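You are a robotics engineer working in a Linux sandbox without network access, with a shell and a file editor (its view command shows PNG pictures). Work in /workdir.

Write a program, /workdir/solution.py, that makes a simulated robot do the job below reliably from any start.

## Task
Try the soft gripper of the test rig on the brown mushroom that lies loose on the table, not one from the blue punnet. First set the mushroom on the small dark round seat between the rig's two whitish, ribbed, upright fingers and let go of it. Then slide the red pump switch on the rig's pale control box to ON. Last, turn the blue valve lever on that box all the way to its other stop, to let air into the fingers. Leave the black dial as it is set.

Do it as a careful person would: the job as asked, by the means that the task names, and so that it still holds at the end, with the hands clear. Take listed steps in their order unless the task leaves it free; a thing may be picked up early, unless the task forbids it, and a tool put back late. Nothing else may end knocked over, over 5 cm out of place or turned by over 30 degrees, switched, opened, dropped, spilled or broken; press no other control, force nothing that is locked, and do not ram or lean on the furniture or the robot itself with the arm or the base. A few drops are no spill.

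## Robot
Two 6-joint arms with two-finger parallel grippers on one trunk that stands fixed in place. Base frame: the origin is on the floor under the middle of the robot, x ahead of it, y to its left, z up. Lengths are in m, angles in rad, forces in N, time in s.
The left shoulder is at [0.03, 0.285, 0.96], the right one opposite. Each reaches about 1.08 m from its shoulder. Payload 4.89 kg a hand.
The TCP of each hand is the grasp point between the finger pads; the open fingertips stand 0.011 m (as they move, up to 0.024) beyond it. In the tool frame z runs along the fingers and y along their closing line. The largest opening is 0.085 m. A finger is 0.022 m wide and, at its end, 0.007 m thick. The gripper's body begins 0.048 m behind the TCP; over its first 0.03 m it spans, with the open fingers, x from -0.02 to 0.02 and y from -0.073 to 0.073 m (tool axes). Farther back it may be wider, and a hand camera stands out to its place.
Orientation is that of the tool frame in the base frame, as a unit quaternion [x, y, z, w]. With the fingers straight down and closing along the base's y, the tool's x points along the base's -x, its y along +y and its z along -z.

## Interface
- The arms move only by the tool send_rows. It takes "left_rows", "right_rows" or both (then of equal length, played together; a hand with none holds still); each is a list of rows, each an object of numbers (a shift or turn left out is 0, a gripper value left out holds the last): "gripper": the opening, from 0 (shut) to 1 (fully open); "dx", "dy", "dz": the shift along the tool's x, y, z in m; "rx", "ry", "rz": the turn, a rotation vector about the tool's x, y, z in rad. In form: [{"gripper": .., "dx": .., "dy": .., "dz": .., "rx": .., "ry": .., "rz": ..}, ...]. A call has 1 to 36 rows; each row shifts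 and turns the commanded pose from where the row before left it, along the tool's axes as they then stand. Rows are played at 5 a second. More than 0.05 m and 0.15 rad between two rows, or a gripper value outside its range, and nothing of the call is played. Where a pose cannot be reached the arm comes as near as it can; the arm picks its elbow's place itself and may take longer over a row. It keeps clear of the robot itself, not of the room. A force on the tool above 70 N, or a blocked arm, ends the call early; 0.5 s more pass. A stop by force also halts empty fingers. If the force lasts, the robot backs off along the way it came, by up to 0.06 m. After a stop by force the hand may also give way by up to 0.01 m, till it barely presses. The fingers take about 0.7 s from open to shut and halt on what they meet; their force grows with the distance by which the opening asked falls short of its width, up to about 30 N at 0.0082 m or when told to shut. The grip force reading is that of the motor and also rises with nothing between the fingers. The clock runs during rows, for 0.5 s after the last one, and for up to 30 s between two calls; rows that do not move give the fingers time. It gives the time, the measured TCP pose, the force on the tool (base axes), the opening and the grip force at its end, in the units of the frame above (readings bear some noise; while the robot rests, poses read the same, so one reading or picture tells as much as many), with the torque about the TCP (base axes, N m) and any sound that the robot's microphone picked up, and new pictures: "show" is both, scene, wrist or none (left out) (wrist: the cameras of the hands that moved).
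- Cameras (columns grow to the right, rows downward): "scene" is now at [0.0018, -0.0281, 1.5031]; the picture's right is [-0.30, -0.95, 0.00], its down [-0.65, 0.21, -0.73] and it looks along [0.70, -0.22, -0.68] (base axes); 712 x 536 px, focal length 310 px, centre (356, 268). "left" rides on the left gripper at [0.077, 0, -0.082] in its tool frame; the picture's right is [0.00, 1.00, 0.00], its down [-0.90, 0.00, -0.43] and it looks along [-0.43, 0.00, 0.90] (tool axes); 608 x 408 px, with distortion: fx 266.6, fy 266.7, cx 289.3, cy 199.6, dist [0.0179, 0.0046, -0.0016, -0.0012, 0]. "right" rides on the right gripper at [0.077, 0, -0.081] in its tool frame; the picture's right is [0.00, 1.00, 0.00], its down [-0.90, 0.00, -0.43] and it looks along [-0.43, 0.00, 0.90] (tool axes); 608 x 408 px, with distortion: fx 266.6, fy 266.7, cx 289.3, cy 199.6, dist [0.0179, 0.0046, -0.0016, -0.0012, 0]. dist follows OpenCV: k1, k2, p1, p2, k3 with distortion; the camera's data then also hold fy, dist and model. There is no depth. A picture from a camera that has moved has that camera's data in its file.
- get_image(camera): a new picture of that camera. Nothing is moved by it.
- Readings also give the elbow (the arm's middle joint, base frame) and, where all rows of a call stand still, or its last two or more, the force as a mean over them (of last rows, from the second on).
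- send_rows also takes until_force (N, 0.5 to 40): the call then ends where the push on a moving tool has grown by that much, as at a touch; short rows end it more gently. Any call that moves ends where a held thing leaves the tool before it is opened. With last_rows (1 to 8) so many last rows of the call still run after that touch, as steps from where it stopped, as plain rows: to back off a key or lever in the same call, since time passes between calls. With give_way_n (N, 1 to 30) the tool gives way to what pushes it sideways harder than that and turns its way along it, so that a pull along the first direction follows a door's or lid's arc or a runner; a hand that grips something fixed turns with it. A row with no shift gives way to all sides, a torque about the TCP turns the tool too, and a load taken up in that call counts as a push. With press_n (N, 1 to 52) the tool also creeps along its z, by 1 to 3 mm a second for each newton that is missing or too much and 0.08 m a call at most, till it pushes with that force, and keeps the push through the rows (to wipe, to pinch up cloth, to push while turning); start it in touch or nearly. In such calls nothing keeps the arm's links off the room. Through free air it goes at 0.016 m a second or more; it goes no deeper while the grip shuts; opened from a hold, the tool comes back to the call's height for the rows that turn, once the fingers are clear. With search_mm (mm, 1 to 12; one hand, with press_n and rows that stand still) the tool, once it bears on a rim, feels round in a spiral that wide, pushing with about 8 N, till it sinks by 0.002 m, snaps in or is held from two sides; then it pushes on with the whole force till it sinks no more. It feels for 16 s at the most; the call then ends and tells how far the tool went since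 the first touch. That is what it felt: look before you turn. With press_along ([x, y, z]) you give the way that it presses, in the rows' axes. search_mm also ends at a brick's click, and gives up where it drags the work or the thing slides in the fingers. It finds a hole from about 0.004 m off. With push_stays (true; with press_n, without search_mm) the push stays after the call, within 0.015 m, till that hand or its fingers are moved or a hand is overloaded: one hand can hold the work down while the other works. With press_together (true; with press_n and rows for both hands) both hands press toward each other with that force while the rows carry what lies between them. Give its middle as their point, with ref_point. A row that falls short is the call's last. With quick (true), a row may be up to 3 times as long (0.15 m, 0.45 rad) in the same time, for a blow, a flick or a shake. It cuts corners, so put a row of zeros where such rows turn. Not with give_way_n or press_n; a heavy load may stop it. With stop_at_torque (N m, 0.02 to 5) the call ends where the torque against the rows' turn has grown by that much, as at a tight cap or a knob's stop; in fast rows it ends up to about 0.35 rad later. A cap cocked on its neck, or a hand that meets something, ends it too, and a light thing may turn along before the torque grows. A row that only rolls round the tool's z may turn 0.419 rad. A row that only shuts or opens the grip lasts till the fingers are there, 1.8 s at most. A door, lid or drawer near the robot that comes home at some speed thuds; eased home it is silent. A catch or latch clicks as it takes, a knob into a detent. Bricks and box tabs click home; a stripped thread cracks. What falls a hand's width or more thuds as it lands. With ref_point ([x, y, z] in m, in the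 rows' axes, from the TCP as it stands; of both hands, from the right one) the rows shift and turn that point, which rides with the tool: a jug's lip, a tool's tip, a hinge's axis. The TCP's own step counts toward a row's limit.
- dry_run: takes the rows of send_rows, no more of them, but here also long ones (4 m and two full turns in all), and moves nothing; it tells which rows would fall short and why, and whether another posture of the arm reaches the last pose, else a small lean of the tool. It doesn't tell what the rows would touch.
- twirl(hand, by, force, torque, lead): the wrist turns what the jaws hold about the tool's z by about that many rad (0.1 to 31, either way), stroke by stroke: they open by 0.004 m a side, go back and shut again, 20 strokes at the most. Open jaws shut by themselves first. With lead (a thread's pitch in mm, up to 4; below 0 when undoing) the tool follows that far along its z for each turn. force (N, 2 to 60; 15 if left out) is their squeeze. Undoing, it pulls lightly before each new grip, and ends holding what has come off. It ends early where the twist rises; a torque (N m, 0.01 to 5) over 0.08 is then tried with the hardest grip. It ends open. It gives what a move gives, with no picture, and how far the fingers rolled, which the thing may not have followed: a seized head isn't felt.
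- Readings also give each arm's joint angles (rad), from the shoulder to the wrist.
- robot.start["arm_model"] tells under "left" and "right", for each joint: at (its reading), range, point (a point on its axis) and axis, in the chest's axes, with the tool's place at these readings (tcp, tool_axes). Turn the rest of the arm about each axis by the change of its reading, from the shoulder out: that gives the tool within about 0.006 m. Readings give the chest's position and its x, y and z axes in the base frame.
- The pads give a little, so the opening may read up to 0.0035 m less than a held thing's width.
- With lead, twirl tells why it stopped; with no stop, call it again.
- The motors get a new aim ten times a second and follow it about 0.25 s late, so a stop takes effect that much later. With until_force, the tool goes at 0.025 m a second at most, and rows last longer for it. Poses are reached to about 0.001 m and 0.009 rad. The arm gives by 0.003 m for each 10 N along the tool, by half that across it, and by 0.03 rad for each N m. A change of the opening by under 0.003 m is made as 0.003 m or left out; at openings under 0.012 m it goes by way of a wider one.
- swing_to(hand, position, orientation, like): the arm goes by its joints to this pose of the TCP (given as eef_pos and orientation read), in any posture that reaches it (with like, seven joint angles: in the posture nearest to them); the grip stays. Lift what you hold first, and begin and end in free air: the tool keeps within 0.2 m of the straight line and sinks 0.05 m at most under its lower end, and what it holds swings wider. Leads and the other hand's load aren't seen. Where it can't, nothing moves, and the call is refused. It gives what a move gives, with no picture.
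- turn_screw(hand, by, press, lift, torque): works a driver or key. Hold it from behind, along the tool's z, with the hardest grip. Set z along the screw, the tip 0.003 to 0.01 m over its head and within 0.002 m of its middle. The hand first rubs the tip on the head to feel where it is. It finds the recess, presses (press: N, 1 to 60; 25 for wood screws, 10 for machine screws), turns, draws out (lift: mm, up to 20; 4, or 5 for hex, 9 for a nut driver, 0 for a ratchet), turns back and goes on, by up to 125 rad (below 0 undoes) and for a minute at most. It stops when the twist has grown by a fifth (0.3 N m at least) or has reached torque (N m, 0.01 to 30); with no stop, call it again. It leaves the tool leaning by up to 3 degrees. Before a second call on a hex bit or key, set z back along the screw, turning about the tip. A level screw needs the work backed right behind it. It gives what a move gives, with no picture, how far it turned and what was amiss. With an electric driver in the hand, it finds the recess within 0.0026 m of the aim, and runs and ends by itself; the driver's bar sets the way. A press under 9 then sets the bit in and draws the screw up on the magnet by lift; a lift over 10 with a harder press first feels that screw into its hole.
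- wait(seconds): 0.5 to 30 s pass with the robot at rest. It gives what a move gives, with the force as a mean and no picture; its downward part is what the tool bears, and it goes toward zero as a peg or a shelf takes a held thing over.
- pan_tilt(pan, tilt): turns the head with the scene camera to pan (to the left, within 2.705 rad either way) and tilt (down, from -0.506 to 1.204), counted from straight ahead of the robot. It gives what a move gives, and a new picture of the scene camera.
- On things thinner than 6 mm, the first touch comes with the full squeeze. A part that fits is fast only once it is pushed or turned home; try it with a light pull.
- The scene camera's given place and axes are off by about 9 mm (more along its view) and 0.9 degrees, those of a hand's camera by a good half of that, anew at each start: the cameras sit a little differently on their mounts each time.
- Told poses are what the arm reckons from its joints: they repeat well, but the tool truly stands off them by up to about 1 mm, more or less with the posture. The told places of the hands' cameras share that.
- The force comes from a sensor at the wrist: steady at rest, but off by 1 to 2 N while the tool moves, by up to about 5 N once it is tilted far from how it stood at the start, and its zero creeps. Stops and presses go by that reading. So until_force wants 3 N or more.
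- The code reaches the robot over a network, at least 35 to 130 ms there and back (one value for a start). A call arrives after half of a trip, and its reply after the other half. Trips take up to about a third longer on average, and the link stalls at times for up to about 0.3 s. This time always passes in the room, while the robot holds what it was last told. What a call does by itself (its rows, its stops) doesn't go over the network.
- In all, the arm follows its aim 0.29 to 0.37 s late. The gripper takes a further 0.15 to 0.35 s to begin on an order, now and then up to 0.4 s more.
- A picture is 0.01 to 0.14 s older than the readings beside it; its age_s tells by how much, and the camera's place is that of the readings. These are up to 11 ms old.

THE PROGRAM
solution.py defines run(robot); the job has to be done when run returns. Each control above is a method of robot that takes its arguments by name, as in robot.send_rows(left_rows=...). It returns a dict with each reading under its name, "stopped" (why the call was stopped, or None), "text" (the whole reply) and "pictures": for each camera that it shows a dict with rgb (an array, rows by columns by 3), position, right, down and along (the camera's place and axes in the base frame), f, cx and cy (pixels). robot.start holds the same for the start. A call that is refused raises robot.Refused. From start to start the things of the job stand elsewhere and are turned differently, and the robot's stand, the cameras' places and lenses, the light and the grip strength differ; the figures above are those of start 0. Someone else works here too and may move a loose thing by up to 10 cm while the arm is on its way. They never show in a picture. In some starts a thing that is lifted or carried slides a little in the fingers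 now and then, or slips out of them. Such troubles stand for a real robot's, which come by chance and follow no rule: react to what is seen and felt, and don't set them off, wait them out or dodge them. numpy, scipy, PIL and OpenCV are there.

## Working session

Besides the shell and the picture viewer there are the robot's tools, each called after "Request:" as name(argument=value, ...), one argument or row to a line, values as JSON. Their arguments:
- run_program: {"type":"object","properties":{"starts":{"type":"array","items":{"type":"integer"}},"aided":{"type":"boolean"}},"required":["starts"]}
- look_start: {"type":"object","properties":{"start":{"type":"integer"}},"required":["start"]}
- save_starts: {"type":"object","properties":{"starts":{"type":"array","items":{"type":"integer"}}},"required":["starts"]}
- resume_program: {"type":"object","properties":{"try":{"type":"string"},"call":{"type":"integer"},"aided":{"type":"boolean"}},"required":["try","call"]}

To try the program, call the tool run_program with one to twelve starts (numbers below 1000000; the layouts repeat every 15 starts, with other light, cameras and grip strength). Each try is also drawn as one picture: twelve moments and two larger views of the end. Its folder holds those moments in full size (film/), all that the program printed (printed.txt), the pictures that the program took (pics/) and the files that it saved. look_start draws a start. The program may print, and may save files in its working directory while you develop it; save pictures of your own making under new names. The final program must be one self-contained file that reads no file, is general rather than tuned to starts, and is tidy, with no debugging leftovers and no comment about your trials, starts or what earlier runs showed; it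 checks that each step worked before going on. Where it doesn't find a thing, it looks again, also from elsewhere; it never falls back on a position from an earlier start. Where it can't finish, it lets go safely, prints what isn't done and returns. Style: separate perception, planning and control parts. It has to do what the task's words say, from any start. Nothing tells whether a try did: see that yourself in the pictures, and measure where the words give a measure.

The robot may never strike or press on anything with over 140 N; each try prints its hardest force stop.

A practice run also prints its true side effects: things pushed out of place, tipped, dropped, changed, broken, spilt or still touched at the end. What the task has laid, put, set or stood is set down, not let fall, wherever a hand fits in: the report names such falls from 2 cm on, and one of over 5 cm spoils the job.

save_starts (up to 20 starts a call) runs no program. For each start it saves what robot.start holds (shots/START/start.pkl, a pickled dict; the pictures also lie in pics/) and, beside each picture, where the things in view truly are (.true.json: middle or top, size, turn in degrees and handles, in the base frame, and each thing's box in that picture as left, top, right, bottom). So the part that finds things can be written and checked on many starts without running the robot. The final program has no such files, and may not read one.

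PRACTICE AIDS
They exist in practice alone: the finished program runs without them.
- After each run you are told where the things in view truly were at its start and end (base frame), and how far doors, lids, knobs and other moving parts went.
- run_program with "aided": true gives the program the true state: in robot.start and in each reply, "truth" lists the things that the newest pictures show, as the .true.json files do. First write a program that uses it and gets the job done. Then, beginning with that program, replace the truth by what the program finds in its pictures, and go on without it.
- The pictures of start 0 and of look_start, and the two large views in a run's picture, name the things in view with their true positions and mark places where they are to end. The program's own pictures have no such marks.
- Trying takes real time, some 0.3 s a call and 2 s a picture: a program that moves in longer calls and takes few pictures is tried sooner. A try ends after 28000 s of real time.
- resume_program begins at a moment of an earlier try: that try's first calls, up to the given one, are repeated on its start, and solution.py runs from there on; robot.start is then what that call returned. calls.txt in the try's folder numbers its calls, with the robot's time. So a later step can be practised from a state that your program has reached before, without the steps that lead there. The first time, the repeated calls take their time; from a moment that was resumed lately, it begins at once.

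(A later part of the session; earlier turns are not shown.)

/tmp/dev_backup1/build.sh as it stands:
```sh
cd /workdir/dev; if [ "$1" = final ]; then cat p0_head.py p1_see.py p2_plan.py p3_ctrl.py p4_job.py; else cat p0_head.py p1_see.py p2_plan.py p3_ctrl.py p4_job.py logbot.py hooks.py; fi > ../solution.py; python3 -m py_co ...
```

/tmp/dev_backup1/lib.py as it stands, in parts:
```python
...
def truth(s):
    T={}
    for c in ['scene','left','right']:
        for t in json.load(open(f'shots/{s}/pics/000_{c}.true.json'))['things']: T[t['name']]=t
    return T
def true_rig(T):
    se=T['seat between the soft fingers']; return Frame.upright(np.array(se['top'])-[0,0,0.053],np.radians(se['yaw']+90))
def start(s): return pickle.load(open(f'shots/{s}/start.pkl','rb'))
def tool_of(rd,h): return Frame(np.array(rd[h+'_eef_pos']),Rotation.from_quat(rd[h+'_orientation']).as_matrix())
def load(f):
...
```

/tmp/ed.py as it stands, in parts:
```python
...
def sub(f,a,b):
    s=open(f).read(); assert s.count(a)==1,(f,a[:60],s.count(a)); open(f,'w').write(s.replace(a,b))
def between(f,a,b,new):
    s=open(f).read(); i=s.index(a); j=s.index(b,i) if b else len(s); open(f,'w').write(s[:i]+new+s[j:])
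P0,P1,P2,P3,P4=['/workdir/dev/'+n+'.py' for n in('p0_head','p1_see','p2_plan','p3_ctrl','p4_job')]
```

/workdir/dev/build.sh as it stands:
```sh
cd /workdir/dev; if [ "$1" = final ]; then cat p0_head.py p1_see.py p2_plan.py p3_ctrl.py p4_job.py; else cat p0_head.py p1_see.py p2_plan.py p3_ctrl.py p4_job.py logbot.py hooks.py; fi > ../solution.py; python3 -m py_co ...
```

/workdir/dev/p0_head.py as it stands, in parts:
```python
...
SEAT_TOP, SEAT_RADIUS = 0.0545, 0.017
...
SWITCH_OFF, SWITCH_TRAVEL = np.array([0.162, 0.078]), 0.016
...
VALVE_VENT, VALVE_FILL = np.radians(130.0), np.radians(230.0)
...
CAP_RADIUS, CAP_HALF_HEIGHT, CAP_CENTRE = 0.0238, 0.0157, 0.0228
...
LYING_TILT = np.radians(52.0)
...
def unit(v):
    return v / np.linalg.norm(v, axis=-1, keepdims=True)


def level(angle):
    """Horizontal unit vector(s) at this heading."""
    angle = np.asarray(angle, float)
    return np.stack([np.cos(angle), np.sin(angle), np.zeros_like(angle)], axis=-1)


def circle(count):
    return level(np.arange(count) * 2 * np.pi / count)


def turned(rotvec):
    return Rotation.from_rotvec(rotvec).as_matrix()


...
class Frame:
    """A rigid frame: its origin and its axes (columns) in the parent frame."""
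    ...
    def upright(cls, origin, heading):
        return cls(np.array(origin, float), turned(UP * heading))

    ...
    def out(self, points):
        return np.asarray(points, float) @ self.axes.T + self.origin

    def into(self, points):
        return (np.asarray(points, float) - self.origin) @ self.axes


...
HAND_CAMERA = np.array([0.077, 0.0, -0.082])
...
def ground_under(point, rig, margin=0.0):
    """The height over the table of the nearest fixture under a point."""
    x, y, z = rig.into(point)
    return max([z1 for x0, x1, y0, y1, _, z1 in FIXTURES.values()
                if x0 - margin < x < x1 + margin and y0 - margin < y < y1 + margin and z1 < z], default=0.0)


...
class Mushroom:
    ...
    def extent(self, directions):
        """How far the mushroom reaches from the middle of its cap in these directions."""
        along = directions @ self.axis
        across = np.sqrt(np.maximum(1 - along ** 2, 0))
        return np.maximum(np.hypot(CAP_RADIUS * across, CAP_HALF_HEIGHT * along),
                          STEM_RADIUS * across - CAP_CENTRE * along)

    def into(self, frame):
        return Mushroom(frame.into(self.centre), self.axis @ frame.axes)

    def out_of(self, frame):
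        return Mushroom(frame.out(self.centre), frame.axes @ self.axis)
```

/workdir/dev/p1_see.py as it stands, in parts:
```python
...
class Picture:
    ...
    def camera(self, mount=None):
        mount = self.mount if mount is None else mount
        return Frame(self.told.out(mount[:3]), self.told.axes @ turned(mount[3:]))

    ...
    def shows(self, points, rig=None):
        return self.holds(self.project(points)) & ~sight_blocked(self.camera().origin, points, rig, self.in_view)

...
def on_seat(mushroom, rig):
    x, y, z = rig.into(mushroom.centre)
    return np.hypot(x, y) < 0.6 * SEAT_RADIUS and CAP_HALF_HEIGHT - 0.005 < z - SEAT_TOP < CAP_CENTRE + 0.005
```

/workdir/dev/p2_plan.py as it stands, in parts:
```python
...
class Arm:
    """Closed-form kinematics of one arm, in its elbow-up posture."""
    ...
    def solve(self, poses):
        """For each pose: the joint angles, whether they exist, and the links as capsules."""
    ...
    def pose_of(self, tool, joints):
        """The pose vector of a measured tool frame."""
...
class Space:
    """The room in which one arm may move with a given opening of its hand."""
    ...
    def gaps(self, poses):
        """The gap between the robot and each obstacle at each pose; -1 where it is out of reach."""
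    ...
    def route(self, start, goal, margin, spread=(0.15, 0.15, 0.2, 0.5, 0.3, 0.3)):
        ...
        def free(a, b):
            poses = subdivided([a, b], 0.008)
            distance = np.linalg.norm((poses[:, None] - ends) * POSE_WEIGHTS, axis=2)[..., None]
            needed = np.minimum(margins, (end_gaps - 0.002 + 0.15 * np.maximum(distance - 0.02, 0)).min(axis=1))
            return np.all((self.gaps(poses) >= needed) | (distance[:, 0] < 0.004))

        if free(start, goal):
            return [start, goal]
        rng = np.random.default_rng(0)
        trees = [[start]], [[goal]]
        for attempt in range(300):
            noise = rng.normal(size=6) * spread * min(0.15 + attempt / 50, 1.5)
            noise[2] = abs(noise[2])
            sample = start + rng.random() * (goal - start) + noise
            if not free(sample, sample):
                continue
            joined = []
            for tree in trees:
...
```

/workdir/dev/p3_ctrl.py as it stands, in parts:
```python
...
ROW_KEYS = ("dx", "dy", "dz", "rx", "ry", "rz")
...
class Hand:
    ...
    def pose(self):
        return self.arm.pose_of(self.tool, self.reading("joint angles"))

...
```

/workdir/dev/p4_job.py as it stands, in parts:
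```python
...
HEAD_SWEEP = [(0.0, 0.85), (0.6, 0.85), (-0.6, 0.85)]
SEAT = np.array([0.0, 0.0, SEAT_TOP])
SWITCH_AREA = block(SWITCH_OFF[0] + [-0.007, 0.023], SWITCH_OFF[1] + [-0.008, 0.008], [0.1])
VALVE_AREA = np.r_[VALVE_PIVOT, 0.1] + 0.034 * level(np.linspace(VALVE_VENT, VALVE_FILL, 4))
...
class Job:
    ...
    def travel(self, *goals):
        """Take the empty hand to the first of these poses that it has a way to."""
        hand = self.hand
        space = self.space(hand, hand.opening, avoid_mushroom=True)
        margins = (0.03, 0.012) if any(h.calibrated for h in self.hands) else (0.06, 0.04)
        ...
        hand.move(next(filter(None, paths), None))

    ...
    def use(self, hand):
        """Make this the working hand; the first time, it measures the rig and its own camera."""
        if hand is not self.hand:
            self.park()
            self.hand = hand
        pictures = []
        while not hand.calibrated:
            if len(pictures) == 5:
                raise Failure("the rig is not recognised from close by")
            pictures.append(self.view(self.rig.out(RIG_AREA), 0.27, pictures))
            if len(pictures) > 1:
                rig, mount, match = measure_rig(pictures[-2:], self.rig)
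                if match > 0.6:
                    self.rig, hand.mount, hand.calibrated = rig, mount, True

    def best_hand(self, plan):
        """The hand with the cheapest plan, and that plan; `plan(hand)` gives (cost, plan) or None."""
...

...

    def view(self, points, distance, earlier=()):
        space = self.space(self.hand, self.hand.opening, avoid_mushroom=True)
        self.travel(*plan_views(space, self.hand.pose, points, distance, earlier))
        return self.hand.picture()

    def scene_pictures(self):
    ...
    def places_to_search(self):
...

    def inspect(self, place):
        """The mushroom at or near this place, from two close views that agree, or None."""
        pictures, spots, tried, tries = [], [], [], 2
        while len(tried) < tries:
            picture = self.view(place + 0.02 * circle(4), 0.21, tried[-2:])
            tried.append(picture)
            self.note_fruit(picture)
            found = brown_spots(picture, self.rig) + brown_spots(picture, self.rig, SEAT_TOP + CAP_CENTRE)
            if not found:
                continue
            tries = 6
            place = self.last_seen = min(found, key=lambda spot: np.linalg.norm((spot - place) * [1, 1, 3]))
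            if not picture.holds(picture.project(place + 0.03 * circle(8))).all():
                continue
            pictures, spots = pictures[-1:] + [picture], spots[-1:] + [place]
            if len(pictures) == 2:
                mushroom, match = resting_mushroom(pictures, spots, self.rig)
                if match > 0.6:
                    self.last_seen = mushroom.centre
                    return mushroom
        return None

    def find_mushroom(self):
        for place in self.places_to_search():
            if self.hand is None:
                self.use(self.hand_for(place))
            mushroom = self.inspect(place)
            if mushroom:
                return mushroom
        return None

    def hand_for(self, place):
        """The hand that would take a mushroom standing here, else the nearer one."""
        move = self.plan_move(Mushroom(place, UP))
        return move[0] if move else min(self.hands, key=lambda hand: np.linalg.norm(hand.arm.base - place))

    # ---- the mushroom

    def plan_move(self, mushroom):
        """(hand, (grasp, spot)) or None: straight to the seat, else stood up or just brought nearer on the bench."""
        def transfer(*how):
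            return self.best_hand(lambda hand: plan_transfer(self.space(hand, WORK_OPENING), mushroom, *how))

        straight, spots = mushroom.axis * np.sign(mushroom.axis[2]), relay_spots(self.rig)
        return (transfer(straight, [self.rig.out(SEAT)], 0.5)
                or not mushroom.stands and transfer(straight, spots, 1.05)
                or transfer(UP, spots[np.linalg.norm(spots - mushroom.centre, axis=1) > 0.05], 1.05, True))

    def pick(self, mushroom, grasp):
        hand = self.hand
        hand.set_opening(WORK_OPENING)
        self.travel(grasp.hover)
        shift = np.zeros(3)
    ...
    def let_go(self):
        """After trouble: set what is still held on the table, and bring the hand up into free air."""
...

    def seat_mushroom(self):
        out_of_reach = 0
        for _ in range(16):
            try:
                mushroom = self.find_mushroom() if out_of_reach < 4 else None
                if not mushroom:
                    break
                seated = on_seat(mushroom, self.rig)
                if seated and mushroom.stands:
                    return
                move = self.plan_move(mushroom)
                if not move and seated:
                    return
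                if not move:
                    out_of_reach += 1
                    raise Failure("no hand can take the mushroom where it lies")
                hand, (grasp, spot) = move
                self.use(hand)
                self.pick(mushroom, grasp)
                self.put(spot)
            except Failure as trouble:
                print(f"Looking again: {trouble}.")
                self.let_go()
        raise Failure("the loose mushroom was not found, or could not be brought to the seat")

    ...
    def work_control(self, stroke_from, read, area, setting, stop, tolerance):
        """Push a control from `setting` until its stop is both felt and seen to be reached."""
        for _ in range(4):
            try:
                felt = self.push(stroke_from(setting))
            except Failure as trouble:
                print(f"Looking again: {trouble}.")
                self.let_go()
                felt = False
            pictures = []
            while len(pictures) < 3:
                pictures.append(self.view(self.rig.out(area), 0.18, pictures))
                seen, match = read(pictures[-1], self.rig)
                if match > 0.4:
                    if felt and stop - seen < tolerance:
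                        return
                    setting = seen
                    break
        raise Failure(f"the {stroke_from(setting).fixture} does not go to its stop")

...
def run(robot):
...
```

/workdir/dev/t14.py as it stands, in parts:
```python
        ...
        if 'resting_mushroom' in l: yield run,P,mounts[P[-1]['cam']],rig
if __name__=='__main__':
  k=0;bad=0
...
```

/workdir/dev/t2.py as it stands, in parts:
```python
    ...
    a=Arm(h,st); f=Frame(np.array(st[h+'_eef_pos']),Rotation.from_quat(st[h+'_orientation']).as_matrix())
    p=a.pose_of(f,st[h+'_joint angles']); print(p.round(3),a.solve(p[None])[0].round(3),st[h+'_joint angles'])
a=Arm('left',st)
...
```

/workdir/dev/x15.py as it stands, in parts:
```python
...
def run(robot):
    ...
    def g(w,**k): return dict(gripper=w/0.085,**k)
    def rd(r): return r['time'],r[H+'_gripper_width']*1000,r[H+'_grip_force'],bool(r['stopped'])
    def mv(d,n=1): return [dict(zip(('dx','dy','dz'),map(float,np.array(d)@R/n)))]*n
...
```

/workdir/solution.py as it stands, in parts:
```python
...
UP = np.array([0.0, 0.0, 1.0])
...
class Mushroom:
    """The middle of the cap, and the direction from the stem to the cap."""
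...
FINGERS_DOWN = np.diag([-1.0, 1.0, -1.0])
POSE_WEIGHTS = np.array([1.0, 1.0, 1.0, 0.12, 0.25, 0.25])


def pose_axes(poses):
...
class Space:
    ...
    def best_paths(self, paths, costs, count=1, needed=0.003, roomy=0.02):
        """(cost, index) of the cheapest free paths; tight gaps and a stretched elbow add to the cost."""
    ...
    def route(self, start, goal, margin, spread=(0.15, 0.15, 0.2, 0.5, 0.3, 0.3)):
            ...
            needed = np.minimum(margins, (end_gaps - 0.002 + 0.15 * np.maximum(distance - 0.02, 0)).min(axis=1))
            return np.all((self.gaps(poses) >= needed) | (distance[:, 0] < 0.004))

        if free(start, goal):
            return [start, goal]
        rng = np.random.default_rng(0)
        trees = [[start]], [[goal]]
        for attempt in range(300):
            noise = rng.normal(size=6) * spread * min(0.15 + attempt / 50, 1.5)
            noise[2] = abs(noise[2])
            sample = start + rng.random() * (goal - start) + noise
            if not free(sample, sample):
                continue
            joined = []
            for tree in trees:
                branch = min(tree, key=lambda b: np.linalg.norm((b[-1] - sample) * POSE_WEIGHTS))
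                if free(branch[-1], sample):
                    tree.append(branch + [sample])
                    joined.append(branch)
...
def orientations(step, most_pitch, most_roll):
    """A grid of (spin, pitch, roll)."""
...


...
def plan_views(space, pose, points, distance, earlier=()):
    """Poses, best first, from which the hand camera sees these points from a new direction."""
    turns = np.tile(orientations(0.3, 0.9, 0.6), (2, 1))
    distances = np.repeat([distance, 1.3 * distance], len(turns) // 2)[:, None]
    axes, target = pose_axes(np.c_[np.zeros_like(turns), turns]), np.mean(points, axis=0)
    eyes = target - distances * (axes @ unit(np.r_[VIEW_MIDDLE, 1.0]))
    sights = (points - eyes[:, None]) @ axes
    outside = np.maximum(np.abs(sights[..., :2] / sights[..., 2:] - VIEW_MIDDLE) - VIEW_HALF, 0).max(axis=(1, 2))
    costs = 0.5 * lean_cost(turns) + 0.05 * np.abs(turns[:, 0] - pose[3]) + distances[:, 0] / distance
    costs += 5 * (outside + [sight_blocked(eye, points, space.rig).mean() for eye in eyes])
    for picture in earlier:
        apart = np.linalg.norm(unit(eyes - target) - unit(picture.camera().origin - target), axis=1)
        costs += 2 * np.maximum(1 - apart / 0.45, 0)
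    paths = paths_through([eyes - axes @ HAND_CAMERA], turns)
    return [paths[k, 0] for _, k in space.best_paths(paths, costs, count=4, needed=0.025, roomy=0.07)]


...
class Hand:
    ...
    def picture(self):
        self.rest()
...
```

```bash
cd /workdir; cp solution.py dev/solution_v1.py; cat > /tmp/e.py <<'EOF'
exec(open('/workdir/dev/ed.py').read())
sub(P2,'''    """Poses, best first, from which the hand camera sees these points from a new direction."""
    turns = np.tile(orientations(0.3, 0.9, 0.6), (2, 1))
    distances = np.repeat([distance, 1.3 * distance], len(turns) // 2)[:, None]
''','''    """(cost, pose), best first, from which the hand camera sees these points from a new direction."""
    turns = np.tile(orientations(0.3, 0.9, 0.6), (3, 1))
    distances = distance * np.repeat([1.0, 1.3, 1.7], len(turns) // 3)[:, None]
''')
sub(P2,'''    return [paths[k, 0] for _, k in space.best_paths(paths, costs, count=4, needed=0.025, roomy=0.07)]''',
'''    return [(cost, paths[k, 0]) for cost, k in space.best_paths(paths, costs, count=4, needed=0.025, roomy=0.07)]''')
sub(P4,'''    def view(self, points, distance, earlier=()):
        space = self.space(self.hand, self.hand.opening, avoid_mushroom=True)
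        self.travel(*plan_views(space, self.hand.pose, points, distance, earlier))
        return self.hand.picture()
''','''    def views(self, hand, *what):
        return plan_views(self.space(hand, hand.opening, avoid_mushroom=True), hand.pose, *what)

    def view(self, points, distance, earlier):
        self.travel(*[pose for _, pose in self.views(self.hand, points, distance, earlier)])
        return self.hand.picture()
''')
between(P4,'''    def find_mushroom(self):''','''    # ---- the mushroom
''','''    def inspect_with_either_hand(self, place):
        """Look with the working hand, or the one that would take or see the mushroom best; else with the other."""
        first = self.hand or (self.plan_move(Mushroom(place, UP))
                              or self.best_hand(lambda hand: next(iter(self.views(hand, place[None], 0.21)), None))
                              or self.hands)[0]
        for hand in sorted(self.hands, key=lambda hand: hand is not first):
            try:
                self.use(hand)
                return self.inspect(place)
            except Failure as trouble:
                self.recover(trouble)
        return None

    def find_mushroom(self):
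        return next(filter(None, map(self.inspect_with_either_hand, self.places_to_search())), None)

''')
EOF
python3 /tmp/e.py; cat dev/ed.py; grep -n "the mushroom$" -B25 -A3 dev/p4_job.py | head -60; head -30 dev/t17.py
```

```text
import re
def sub(f,a,b):
    s=open(f).read(); assert s.count(a)==1,(f,a[:60],s.count(a)); open(f,'w').write(s.replace(a,b))
def between(f,a,b,new):
    s=open(f).read(); i=s.index(a); j=s.index(b,i) if b else len(s); open(f,'w').write(s[:i]+new+s[j:])
P0,P1,P2,P3,P4=['/workdir/dev/'+n+'.py' for n in('p0_head','p1_see','p2_plan','p3_ctrl','p4_job')]
130-                continue
131-            pictures, spots = pictures[-1:] + [picture], spots[-1:] + [place]
132-            if len(pictures) == 2:
133-                mushroom, match = resting_mushroom(pictures, spots, self.rig)
134-                if match > 0.6:
135-                    self.last_seen = mushroom.centre
136-                    return mushroom
137-        return None
138-
139-    def inspect_with_either_hand(self, place):
140-        """Look with the working hand, or the one that would take or see the mushroom best; else with the other."""
141-        first = self.hand or (self.plan_move(Mushroom(place, UP))
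142-                              or self.best_hand(lambda hand: next(iter(self.views(hand, place[None], 0.21)), None))
143-                              or self.hands)[0]
144-        for hand in sorted(self.hands, key=lambda hand: hand is not first):
145-            try:
146-                self.use(hand)
147-                return self.inspect(place)
148-            except Failure as trouble:
149-                self.recover(trouble)
150-        return None
151-
152-    def find_mushroom(self):
153-        return next(filter(None, map(self.inspect_with_either_hand, self.places_to_search())), None)
154-
155:    # ---- the mushroom
156-
157-    def plan_move(self, mushroom):
158-        """(hand, (grasp, spot)) or None: straight to the seat, else stood up or just brought nearer on the bench."""
exec(open('dev/lib.py').read())
n=0
for run in sorted(glob.glob('runs/0*')):
    try: S=pickle.load(open(run+'/shots.pkl','rb'))
    except Exception: continue
    S=[s for s in S if 'brown mushroom' in s['truth']]
    if not S or S[0]['readings']['time']>0: continue
    n+=1; c0=np.array(S[0]['truth']['brown mushroom']['centre'])
    for s in S:
        if min(s['readings'][h+'_gripper_width'] for h in('left','right'))<0.06: break
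        c=np.array(s['truth']['brown mushroom']['centre'])
        if np.linalg.norm(c-c0)>0.005:
            rig=true_rig(truth(int(run.split('start')[1])%15))
            d=lambda p:[round(float(np.linalg.norm(p-[.03,y,.96])),3) for y in(.285,-.285)]
            print(run[5:],s['readings']['time'],rig.into(c0)[:2].round(3),rig.into(c)[:2].round(3),(c-c0)[:2].round(3),round(np.linalg.norm(c-c0),3),d(c0),d(c)); break
print(n)
for s in range(15):
    T=truth(s); c=np.array(T['brown mushroom']['centre']); rig=true_rig(T); print(s,rig.into(c)[:2].round(3),[round(float(np.linalg.norm(c-[.03,y,.96])),3) for y in(.285,-.285)],round(np.degrees(rig.heading)))
print(start(0)['arm_model']['left']['range'])
```

```bash
cd /workdir; cat > /tmp/e.py <<'EOF'
exec(open('/workdir/dev/ed.py').read())
between(P4,'''    def inspect_with_either_hand''','''    # ---- the mushroom
''','''    def hand_for(self, place):
        """The hand that would take a mushroom standing here, else the one that sees the place best, or None."""
        best = (self.plan_move(Mushroom(place, UP))
                or self.best_hand(lambda hand: next(iter(self.views(hand, [place], MUSHROOM_VIEW)), None)))
        return best[0] if best else None

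    def inspect_with_either_hand(self, place):
        first = self.hand or self.hand_for(place)
        for hand in sorted(self.hands, key=lambda hand: hand is not first):
            try:
                if self.views(hand, [place], MUSHROOM_VIEW):
                    self.use(hand)
                    return self.inspect(place)
            except Failure as trouble:
                self.recover(trouble)
        return None

    def find_mushroom(self):
        return next(filter(None, map(self.inspect_with_either_hand, self.places_to_search())), None)

''')
s=open(P4).read()
s=s.replace('''                print(f"Looking again: {trouble}.")
                self.let_go()
''','''                self.recover(trouble)
''')
s=s.replace('0.02 * circle(4), 0.21,','0.02 * circle(4), MUSHROOM_VIEW,').replace('RIG_AREA), 0.27,','RIG_AREA), RIG_VIEW,').replace('(area), 0.18,','(area), CONTROL_VIEW,')
open(P4,'w').write(s)
sub(P4,'''    def seat_mushroom(self):''','''    def recover(self, trouble):
        print(f"Looking again: {trouble}.")
        self.let_go()

    def seat_mushroom(self):''')
sub(P4,'''SEAT = np.array([0.0, 0.0, SEAT_TOP])
''','''RIG_VIEW, MUSHROOM_VIEW, CONTROL_VIEW = 0.27, 0.21, 0.18
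SEAT = np.array([0.0, 0.0, SEAT_TOP])
''')
sub(P2,'''        rng = np.random.default_rng(0)
''','''        rng = np.random.default_rng()
''')
EOF
python3 /tmp/e.py
cat > dev/mock.py <<'EOF'
"""kinematic mock: whole Job with fake perception; usage: mock.py seed0 n [layouts] [pmove] [pslip]"""
exec(open('dev/lib.py').read())
CAM=np.array([[0,1,0],[-.9,0,-.43],[-.43,0,.9]]).T; CAM=CAM/np.linalg.norm(CAM,axis=0)
W=None
class Picture(Picture):
    def __init__(s,data,mount=np.zeros(6),tool=None,in_view=np.zeros((0,4))):
        s.told=data['frame']; s.focal=np.array([data['f']]*2); s.size=np.array(data['size']); s.centre=s.size/2
        s.distortion=np.zeros(5); s.mount,s.tool,s.in_view=mount,tool,in_view; s.scene=tool is None
class Bot:
    class Refused(Exception): pass
    def __init__(s,lay,rng,pmove,pslip):
        s.rng=rng; T=truth(lay); s.rig=true_rig(T); s.start=start(lay); s.rd={k:v for k,v in s.start.items() if k!='pictures'}
        c=np.array(T['brown mushroom']['centre']); c[2]=0.8228; s.m=Mushroom(c,UP.copy())
        s.lime=np.array(T['lime']['centre']) if 'lime' in T else s.rig.out([-.2,.55,.024])
        s.arms={h:Arm(h,s.start) for h in('left','right')}; s.held=None; s.log=[]; s.n=0; s.rows=0
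        s.move=rng.random()<pmove; s.movedist=rng.uniform(.12,.3); s.slip=rng.integers(3,30) if rng.random()<pslip else None
        s.eye=np.array([0,-.03,1.5]); s.dR=turned(rng.normal(size=3)*np.radians(.9)); s.dp=rng.normal(size=3)*.009
        s.mingap=1; s.ev=[]
    def skew(s,p):
        ray=s.dR@(p-s.eye); e=s.eye+s.dp; return e+ray*(p[2]-e[2])/ray[2]
    def free_spot(s,c):
        q=s.rig.into(c); d=min(np.linalg.norm(c-[.03,y,.96]) for y in(.285,-.285))
        return not(q[0]<-0.345 or ground_under(c+UP*.5,s.rig,0.024)>0 or d>1.06 or np.linalg.norm(c-s.lime)<.06)
    def reply(s,stopped=None): s.n+=1; return dict(s.rd,stopped=stopped,pictures={})
    def wait(s,seconds): return s.reply()
    def send_rows(s,left_rows=None,right_rows=None,until_force=None):
        h='left' if left_rows else 'right'; arm=s.arms[h]; stopped=None
        for k,row in enumerate(left_rows or right_rows):
            s.rows+=1; tool=tool_of(s.rd,h)
            if 'gripper' in row:
                w=row['gripper']*.085; q=tool.into(s.m.centre); cl=tool.axes[:,1]; width=s.m.extent(cl)+s.m.extent(-cl)
                if np.linalg.norm(q)<.025 and w<width: s.held=(h,s.m.into(tool)); s.rd[h+'_grip_force']=1.
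                else:
                    if s.held and s.held[0]==h:
                        s.held=None; g=ground_under(s.m.centre,s.rig); ax=UP*np.sign(s.m.axis[2]) if s.m.stands else s.m.axis
                        s.m=Mushroom(s.m.centre,ax); s.m.centre[2]=.8+g+s.m.extent(-UP)
                    s.rd[h+'_grip_force']=0.
                s.rd[h+'_gripper_width']=w; continue
            v=np.array([row[k] for k in ROW_KEYS]); assert np.linalg.norm(v[:3])<=.05 and np.linalg.norm(v[3:])<=.15,v
            tool=Frame(tool.out(v[:3]),tool.axes@turned(v[3:])); pose=arm.pose_of(tool,s.rd[h+'_joint angles'])
            j=arm.solve(pose[None])[0][0]
            s.rd[h+'_eef_pos']=tool.origin; s.rd[h+'_orientation']=Rotation.from_matrix(tool.axes).as_quat(); s.rd[h+'_joint angles']=[j[0],j[1],0,*j[2:]]
            if s.rd[h+'_gripper_width']>.08:
                g=Space(arm,s.rig,[],.085).gaps(pose).min()
                if g>-1: s.mingap=min(s.mingap,g)
            if s.held and s.held[0]==h:
                s.m=s.held[1].out_of(tool)
                if s.slip is not None:
                    s.slip-=1
                    if s.slip==0:
                        for _ in range(50):
                            c=s.m.centre+s.rng.normal(size=3)*.015; c[2]=.82
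                            if s.free_spot(c):
                                ax=[UP,-UP,np.cos(LYING_TILT)*UP+np.sin(LYING_TILT)*level(s.rng.uniform(0,7))][s.rng.choice(3,p=[.4,.1,.5])]
                                s.m=Mushroom(c,ax.copy()); c[2]=.8+s.m.extent(-UP); s.held=None; s.rd[h+'_grip_force']=0.
                                s.ev.append(f'slip{s.rig.into(c)[:2].round(2)}{ax[2]:.1f}'); break
            elif s.move and np.linalg.norm(tool.origin-s.m.centre)<s.movedist:
                s.move=False
                for _ in range(50):
                    c=s.m.centre+s.rng.uniform(.04,.1)*level(s.rng.uniform(0,7))
                    if s.free_spot(c): s.m=Mushroom(c,s.m.axis); s.ev.append(f'move{s.rig.into(c)[:2].round(2)}'); break
            if until_force==5 and s.rd[h+'_gripper_width']<.001 and len(left_rows or right_rows)>13 and k>=10 and np.linalg.norm(v[:3])<.001: stopped='force'; break
        return s.reply(stopped)
    def get_image(s,camera):
        r=s.reply()
        if camera=='scene':
            z=unit(s.rig.out([-.1,.1,0])-s.eye); x=unit(np.cross(z,UP)); d=dict(frame=Frame(s.eye,np.c_[x,np.cross(z,x),z]),f=310,size=(712,536))
        else:
            t=tool_of(s.rd,camera); d=dict(frame=Frame(t.out(HAND_CAMERA),t.axes@CAM),f=266,size=(608,408))
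        r['pictures']={camera:d}; return r
    def pan_tilt(s,pan,tilt): return s.get_image('scene')
def search_rig(p,*a):
    o=W.skew(W.rig.out([.1,0,.07])); hd=W.rig.heading+np.radians(W.rng.normal()*2)
    return Frame.upright(o-turned(hd*UP)@[.1,0,.07],hd),.9
def measure_rig(p,r): return Frame.upright(W.rig.origin+W.rng.normal(size=3)*.0007,W.rig.heading+W.rng.normal()*.003),np.zeros(6),.9
def seen(p,c,h):
    if not p.shows(c[None],W.rig)[0]: return []
    if p.scene: return [W.skew(c)]
    e=p.camera().origin; return [e+(c-e)*(W.rig.origin[2]+h-e[2])/(c[2]-e[2])]
def brown_spots(p,rig,height=CAP_CENTRE): return seen(p,W.m.centre,height)
def fruit_balls(p,rig):
    s=np.reshape(seen(p,W.lime,CAP_CENTRE),(-1,3)); return np.c_[s,0.034+0.025*np.linalg.norm(s-p.camera().origin,axis=1)]
def noisy(): return Mushroom(W.m.centre+W.rng.normal(size=3)*.0007,unit(W.m.axis+W.rng.normal(size=3)*.01))
def resting_mushroom(p,s,r): return noisy(),(.9 if np.linalg.norm((s[0]-s[1])[:2])<.035 else .2)
def fit_cap(p,g,*a): return (noisy(),.9) if np.linalg.norm(g.centre-W.m.centre)<.014 else (g,.1)
def read_switch(*a): return SWITCH_TRAVEL,.9
def read_valve(*a): return VALVE_FILL,.9
_p=print
def print(*a): W.log.append(a[0])
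if __name__=='__main__':
    s0,n=map(int,sys.argv[1:3]); lays=eval(sys.argv[3]) if len(sys.argv)>3 else range(15)
    pm,ps=map(float,sys.argv[4:6]) if len(sys.argv)>5 else (.4,.4)
    for seed in range(s0,s0+n):
        lay=lays[seed%len(lays)]; W=Bot(lay,np.random.default_rng(seed),pm,ps); t=time.time()
        run(W)
        ok=W.log[-1].startswith('Done') and on_seat(W.m,W.rig)
        from collections import Counter
        msgs=Counter(l.replace('Looking again: the ','')[:48] for l in W.log if not l.startswith('Done'))
        _p('OK  ' if ok else 'FAIL',seed,'L',lay,f'rows {W.rows} gap {W.mingap*1000:.0f} cpu {time.time()-t:.0f}',W.ev,dict(msgs),flush=True)
EOF
export OMP_NUM_THREADS=1; timeout 500 python3 dev/mock.py 0 15
```

```text
OK   0 L 0 rows 774 gap 42 cpu 33 ['slip[-0.18  0.07]0.6'] {'mushroom has stayed behind.': 1}
OK   1 L 1 rows 570 gap 70 cpu 24 ['slip[-0.09  0.  ]0.6'] {'mushroom has slipped in the fingers.': 1}
OK   2 L 2 rows 429 gap 21 cpu 26 ['move[-0.19  0.  ]'] {}
OK   3 L 3 rows 504 gap 65 cpu 20 ['move[-0.24  0.49]'] {}
OK   4 L 4 rows 375 gap 58 cpu 20 [] {}
OK   5 L 5 rows 491 gap 23 cpu 9 [] {}
OK   6 L 6 rows 454 gap 70 cpu 11 ['slip[-0.13  0.08]-1.0'] {'mushroom has slipped in the fingers.': 1}
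OK   7 L 7 rows 449 gap 70 cpu 10 [] {}
OK   8 L 8 rows 511 gap 64 cpu 11 ['move[-0.16  0.36]', 'slip[-0.12  0.11]0.6'] {'mushroom has slipped in the fingers.': 1}
OK   9 L 9 rows 450 gap 49 cpu 11 [] {}
OK   10 L 10 rows 447 gap 43 cpu 10 [] {}
OK   11 L 11 rows 410 gap 70 cpu 11 ['move[-0.3  0.3]'] {}
OK   12 L 12 rows 634 gap 38 cpu 14 ['move[-0.26  0.42]', 'slip[-0.27  0.38]1.0'] {'mushroom has slipped in the fingers.': 1}
OK   13 L 13 rows 516 gap 61 cpu 11 [] {}
OK   14 L 14 rows 434 gap 11 cpu 11 [] {}
```

```bash
cd /workdir; export OMP_NUM_THREADS=1 OPENBLAS_NUM_THREADS=1; (python3 dev/mock.py 15 180 > /tmp/m1.txt 2>&1 &  python3 dev/mock.py 1000 150 "[13,13,4,8,6,0]" > /tmp/m2.txt 2>&1; wait); grep -c OK /tmp/m1.txt /tmp/m2.txt; grep -v '^OK' /tmp/m1.txt /tmp/m2.txt
```

```text
Still running in the background as job /tmp/bash_jobs.1000/086fe57ddd7d (pid 6648).
```

```bash
grep -c OK /tmp/m1.txt /tmp/m2.txt; grep -v '^OK' /tmp/m1.txt /tmp/m2.txt; grep -h '^OK' /tmp/m1.txt /tmp/m2.txt | grep 'free way\|no hand\|no room\|did not get'
```

```text
/tmp/m1.txt:134
/tmp/m2.txt:133
/tmp/m2.txt:FAIL 1002 L 13 rows 325 gap 42 cpu 6 ['move[-0.29  0.24]'] {'Looking again: no hand can take the mushroom whe': 4, 'Stopped: the loose mushroom was not found, or co': 1}
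/tmp/m2.txt:FAIL 1057 L 13 rows 310 gap 43 cpu 7 ['move[-0.31  0.24]'] {'Looking again: no hand can take the mushroom whe': 4, 'Stopped: the loose mushroom was not found, or co': 1}
/tmp/m2.txt:FAIL 1076 L 4 rows 264 gap 33 cpu 14 ['move[-0.26  0.05]'] {'Looking again: no hand can take the mushroom whe': 4, 'Stopped: the loose mushroom was not found, or co': 1}
/tmp/m2.txt:FAIL 1092 L 13 rows 273 gap 62 cpu 7 ['move[-0.3   0.22]'] {'Looking again: no hand can take the mushroom whe': 4, 'Stopped: the loose mushroom was not found, or co': 1}
OK   75 L 0 rows 1043 gap 42 cpu 27 ['move[-0.27  0.1 ]'] {'Looking again: there is no room to set the mushr': 2}
OK   1075 L 13 rows 977 gap 35 cpu 29 ['slip[-0.23  0.17]0.6'] {'mushroom has slipped in the fingers.': 1, 'Looking again: there is no room to set the mushr': 1}
OK   1106 L 4 rows 1093 gap 46 cpu 30 ['slip[-0.15  0.01]0.6'] {'mushroom has slipped in the fingers.': 1, 'Looking again: there is no room to set the mushr': 1}
OK   1132 L 6 rows 775 gap 70 cpu 21 ['move[-0.25  0.28]', 'slip[-0.12  0.1 ]0.6'] {'mushroom has slipped in the fingers.': 1, 'Looking again: there is no room to set the mushr': 1}
```

```bash
pgrep -af mock.py; cd /workdir; grep -c OK /tmp/m1.txt /tmp/m2.txt; grep -v '^OK' /tmp/m1.txt /tmp/m2.txt; grep -h '^OK' /tmp/m1.txt /tmp/m2.txt | grep 'free way\|no hand\|no room\|did not get'; cat /tmp/m1.txt /tmp/m2.txt | awk '$8<12' | cut -c1-150; md5sum solution.py dev/solution_v1.py
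```

```text
/tmp/m1.txt:153
/tmp/m2.txt:145
/tmp/m2.txt:FAIL 1002 L 13 rows 325 gap 42 cpu 6 ['move[-0.29  0.24]'] {'Looking again: no hand can take the mushroom whe': 4, 'Stopped: the loose mushroom was not found, or co': 1}
/tmp/m2.txt:FAIL 1057 L 13 rows 310 gap 43 cpu 7 ['move[-0.31  0.24]'] {'Looking again: no hand can take the mushroom whe': 4, 'Stopped: the loose mushroom was not found, or co': 1}
/tmp/m2.txt:FAIL 1076 L 4 rows 264 gap 33 cpu 14 ['move[-0.26  0.05]'] {'Looking again: no hand can take the mushroom whe': 4, 'Stopped: the loose mushroom was not found, or co': 1}
/tmp/m2.txt:FAIL 1092 L 13 rows 273 gap 62 cpu 7 ['move[-0.3   0.22]'] {'Looking again: no hand can take the mushroom whe': 4, 'Stopped: the loose mushroom was not found, or co': 1}
/tmp/m2.txt:FAIL 1141 L 13 rows 289 gap 50 cpu 7 ['move[-0.33  0.23]'] {'Looking again: no hand can take the mushroom whe': 4, 'Stopped: the loose mushroom was not found, or co': 1}
OK   75 L 0 rows 1043 gap 42 cpu 27 ['move[-0.27  0.1 ]'] {'Looking again: there is no room to set the mushr': 2}
OK   1075 L 13 rows 977 gap 35 cpu 29 ['slip[-0.23  0.17]0.6'] {'mushroom has slipped in the fingers.': 1, 'Looking again: there is no room to set the mushr': 1}
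OK   1106 L 4 rows 1093 gap 46 cpu 30 ['slip[-0.15  0.01]0.6'] {'mushroom has slipped in the fingers.': 1, 'Looking again: there is no room to set the mushr': 1}
OK   1132 L 6 rows 775 gap 70 cpu 21 ['move[-0.25  0.28]', 'slip[-0.12  0.1 ]0.6'] {'mushroom has slipped in the fingers.': 1, 'Looking again: there is no room to set the mushr': 1}
OK   1148 L 4 rows 1045 gap 55 cpu 24 ['slip[-0.16  0.06]0.6'] {'mushroom has stayed behind.': 1, 'Looking again: there is no room to set the mushr': 2}
OK   29 L 14 rows 434 gap 11 cpu 11 ['move[-0.3   0.19]'] {}
OK   44 L 14 rows 435 gap 11 cpu 12 ['move[-0.24  0.13]'] {}
OK   59 L 14 rows 421 gap 11 cpu 13 [] {}
OK   74 L 14 rows 425 gap 11 cpu 13 [] {}
OK   89 L 14 rows 442 gap 11 cpu 13 [] {}
OK   104 L 14 rows 551 gap 11 cpu 15 ['slip[-0.29  0.1 ]1.0'] {'mushroom has slipped in the fingers.': 1}
OK   119 L 14 rows 417 gap 11 cpu 13 [] {}
OK   134 L 14 rows 436 gap 11 cpu 12 [] {}
OK   149 L 14 rows 422 gap 11 cpu 13 ['move[-0.28  0.09]'] {}
OK   164 L 14 rows 459 gap 11 cpu 14 ['move[-0.31  0.05]'] {}
b9830bcd584766da592a4a2e8cc1a846  solution.py
b9830bcd584766da592a4a2e8cc1a846  dev/solution_v1.py
```

```bash
cd /workdir; pkill -f dev/mock.py; cat > /tmp/e.py <<'EOF'
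exec(open('/workdir/dev/ed.py').read())
sub(P2,'''        rng = np.random.default_rng()
''','')
sub(P2,'noise = rng.normal','noise = RANDOM.normal')
sub(P2,'start + rng.random()','start + RANDOM.random()')
sub(P2,'''POSE_WEIGHTS = np.array([1.0, 1.0, 1.0, 0.12, 0.25, 0.25])
''','''POSE_WEIGHTS = np.array([1.0, 1.0, 1.0, 0.12, 0.25, 0.25])
RANDOM = np.random.default_rng(0)
''')
EOF
python3 /tmp/e.py; sh dev/build.sh final; awk 'length>120{print FILENAME": "FNR}' solution.py; diff dev/solution_v1.py solution.py; OMP_NUM_THREADS=1 python3 dev/mock.py 13 2
```

```text
1488 ../solution.py
594a595
> RANDOM = np.random.default_rng(0)
751d751
<         rng = np.random.default_rng(0)
754c754
<             noise = rng.normal(size=6) * spread * min(0.15 + attempt / 50, 1.5)
---
>             noise = RANDOM.normal(size=6) * spread * min(0.15 + attempt / 50, 1.5)
756c756
<             sample = start + rng.random() * (goal - start) + noise
---
>             sample = start + RANDOM.random() * (goal - start) + noise
801,803c801,803
<     """Poses, best first, from which the hand camera sees these points from a new direction."""
<     turns = np.tile(orientations(0.3, 0.9, 0.6), (2, 1))
<     distances = np.repeat([distance, 1.3 * distance], len(turns) // 2)[:, None]
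---
>     """(cost, pose), best first, from which the hand camera sees these points from a new direction."""
>     turns = np.tile(orientations(0.3, 0.9, 0.6), (3, 1))
>     distances = distance * np.repeat([1.0, 1.3, 1.7], len(turns) // 3)[:, None]
814c814
<     return [paths[k, 0] for _, k in space.best_paths(paths, costs, count=4, needed=0.025, roomy=0.07)]
---
>     return [(cost, paths[k, 0]) for cost, k in space.best_paths(paths, costs, count=4, needed=0.025, roomy=0.07)]
1136a1137
> RIG_VIEW, MUSHROOM_VIEW, CONTROL_VIEW = 0.27, 0.21, 0.18
1187c1188
<             pictures.append(self.view(self.rig.out(RIG_AREA), 0.27, pictures))
---
>             pictures.append(self.view(self.rig.out(RIG_AREA), RIG_VIEW, pictures))
1208,1210c1209,1213
<     def view(self, points, distance, earlier=()):
<         space = self.space(self.hand, self.hand.opening, avoid_mushroom=True)
<         self.travel(*plan_views(space, self.hand.pose, points, distance, earlier))
---
>     def views(self, hand, *what):
>         return plan_views(self.space(hand, hand.opening, avoid_mushroom=True), hand.pose, *what)
> 
>     def view(self, points, distance, earlier):
>         self.travel(*[pose for _, pose in self.views(self.hand, points, distance, earlier)])
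1248c1251
<             picture = self.view(place + 0.02 * circle(4), 0.21, tried[-2:])
---
>             picture = self.view(place + 0.02 * circle(4), MUSHROOM_VIEW, tried[-2:])
1266,1272c1269,1283
<     def find_mushroom(self):
<         for place in self.places_to_search():
<             if self.hand is None:
<                 self.use(self.hand_for(place))
<             mushroom = self.inspect(place)
<             if mushroom:
<                 return mushroom
---
>     def hand_for(self, place):
>         """The hand that would take a mushroom standing here, else the one that sees the place best, or None."""
>         best = (self.plan_move(Mushroom(place, UP))
>                 or self.best_hand(lambda hand: next(iter(self.views(hand, [place], MUSHROOM_VIEW)), None)))
>         return best[0] if best else None
> 
>     def inspect_with_either_hand(self, place):
>         first = self.hand or self.hand_for(place)
>         for hand in sorted(self.hands, key=lambda hand: hand is not first):
>             try:
>                 if self.views(hand, [place], MUSHROOM_VIEW):
>                     self.use(hand)
>                     return self.inspect(place)
>             except Failure as trouble:
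>                 self.recover(trouble)
1275,1278c1286,1287
<     def hand_for(self, place):
<         """The hand that would take a mushroom standing here, else the nearer one."""
<         move = self.plan_move(Mushroom(place, UP))
<         return move[0] if move else min(self.hands, key=lambda hand: np.linalg.norm(hand.arm.base - place))
---
>     def find_mushroom(self):
>         return next(filter(None, map(self.inspect_with_either_hand, self.places_to_search())), None)
1379a1389,1392
>     def recover(self, trouble):
>         print(f"Looking again: {trouble}.")
>         self.let_go()
> 
1401,1402c1414
<                 print(f"Looking again: {trouble}.")
<                 self.let_go()
---
>                 self.recover(trouble)
1408c1420
<             pictures.append(self.view(self.last_seen + 0.02 * circle(4), 0.21, pictures))
---
>             pictures.append(self.view(self.last_seen + 0.02 * circle(4), MUSHROOM_VIEW, pictures))
1437,1438c1449
<                 print(f"Looking again: {trouble}.")
<                 self.let_go()
---
>                 self.recover(trouble)
1442c1453
<                 pictures.append(self.view(self.rig.out(area), 0.18, pictures))
---
>                 pictures.append(self.view(self.rig.out(area), CONTROL_VIEW, pictures))
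OK   13 L 13 rows 515 gap 61 cpu 13 [] {}
OK   14 L 14 rows 434 gap 11 cpu 13 [] {}
```

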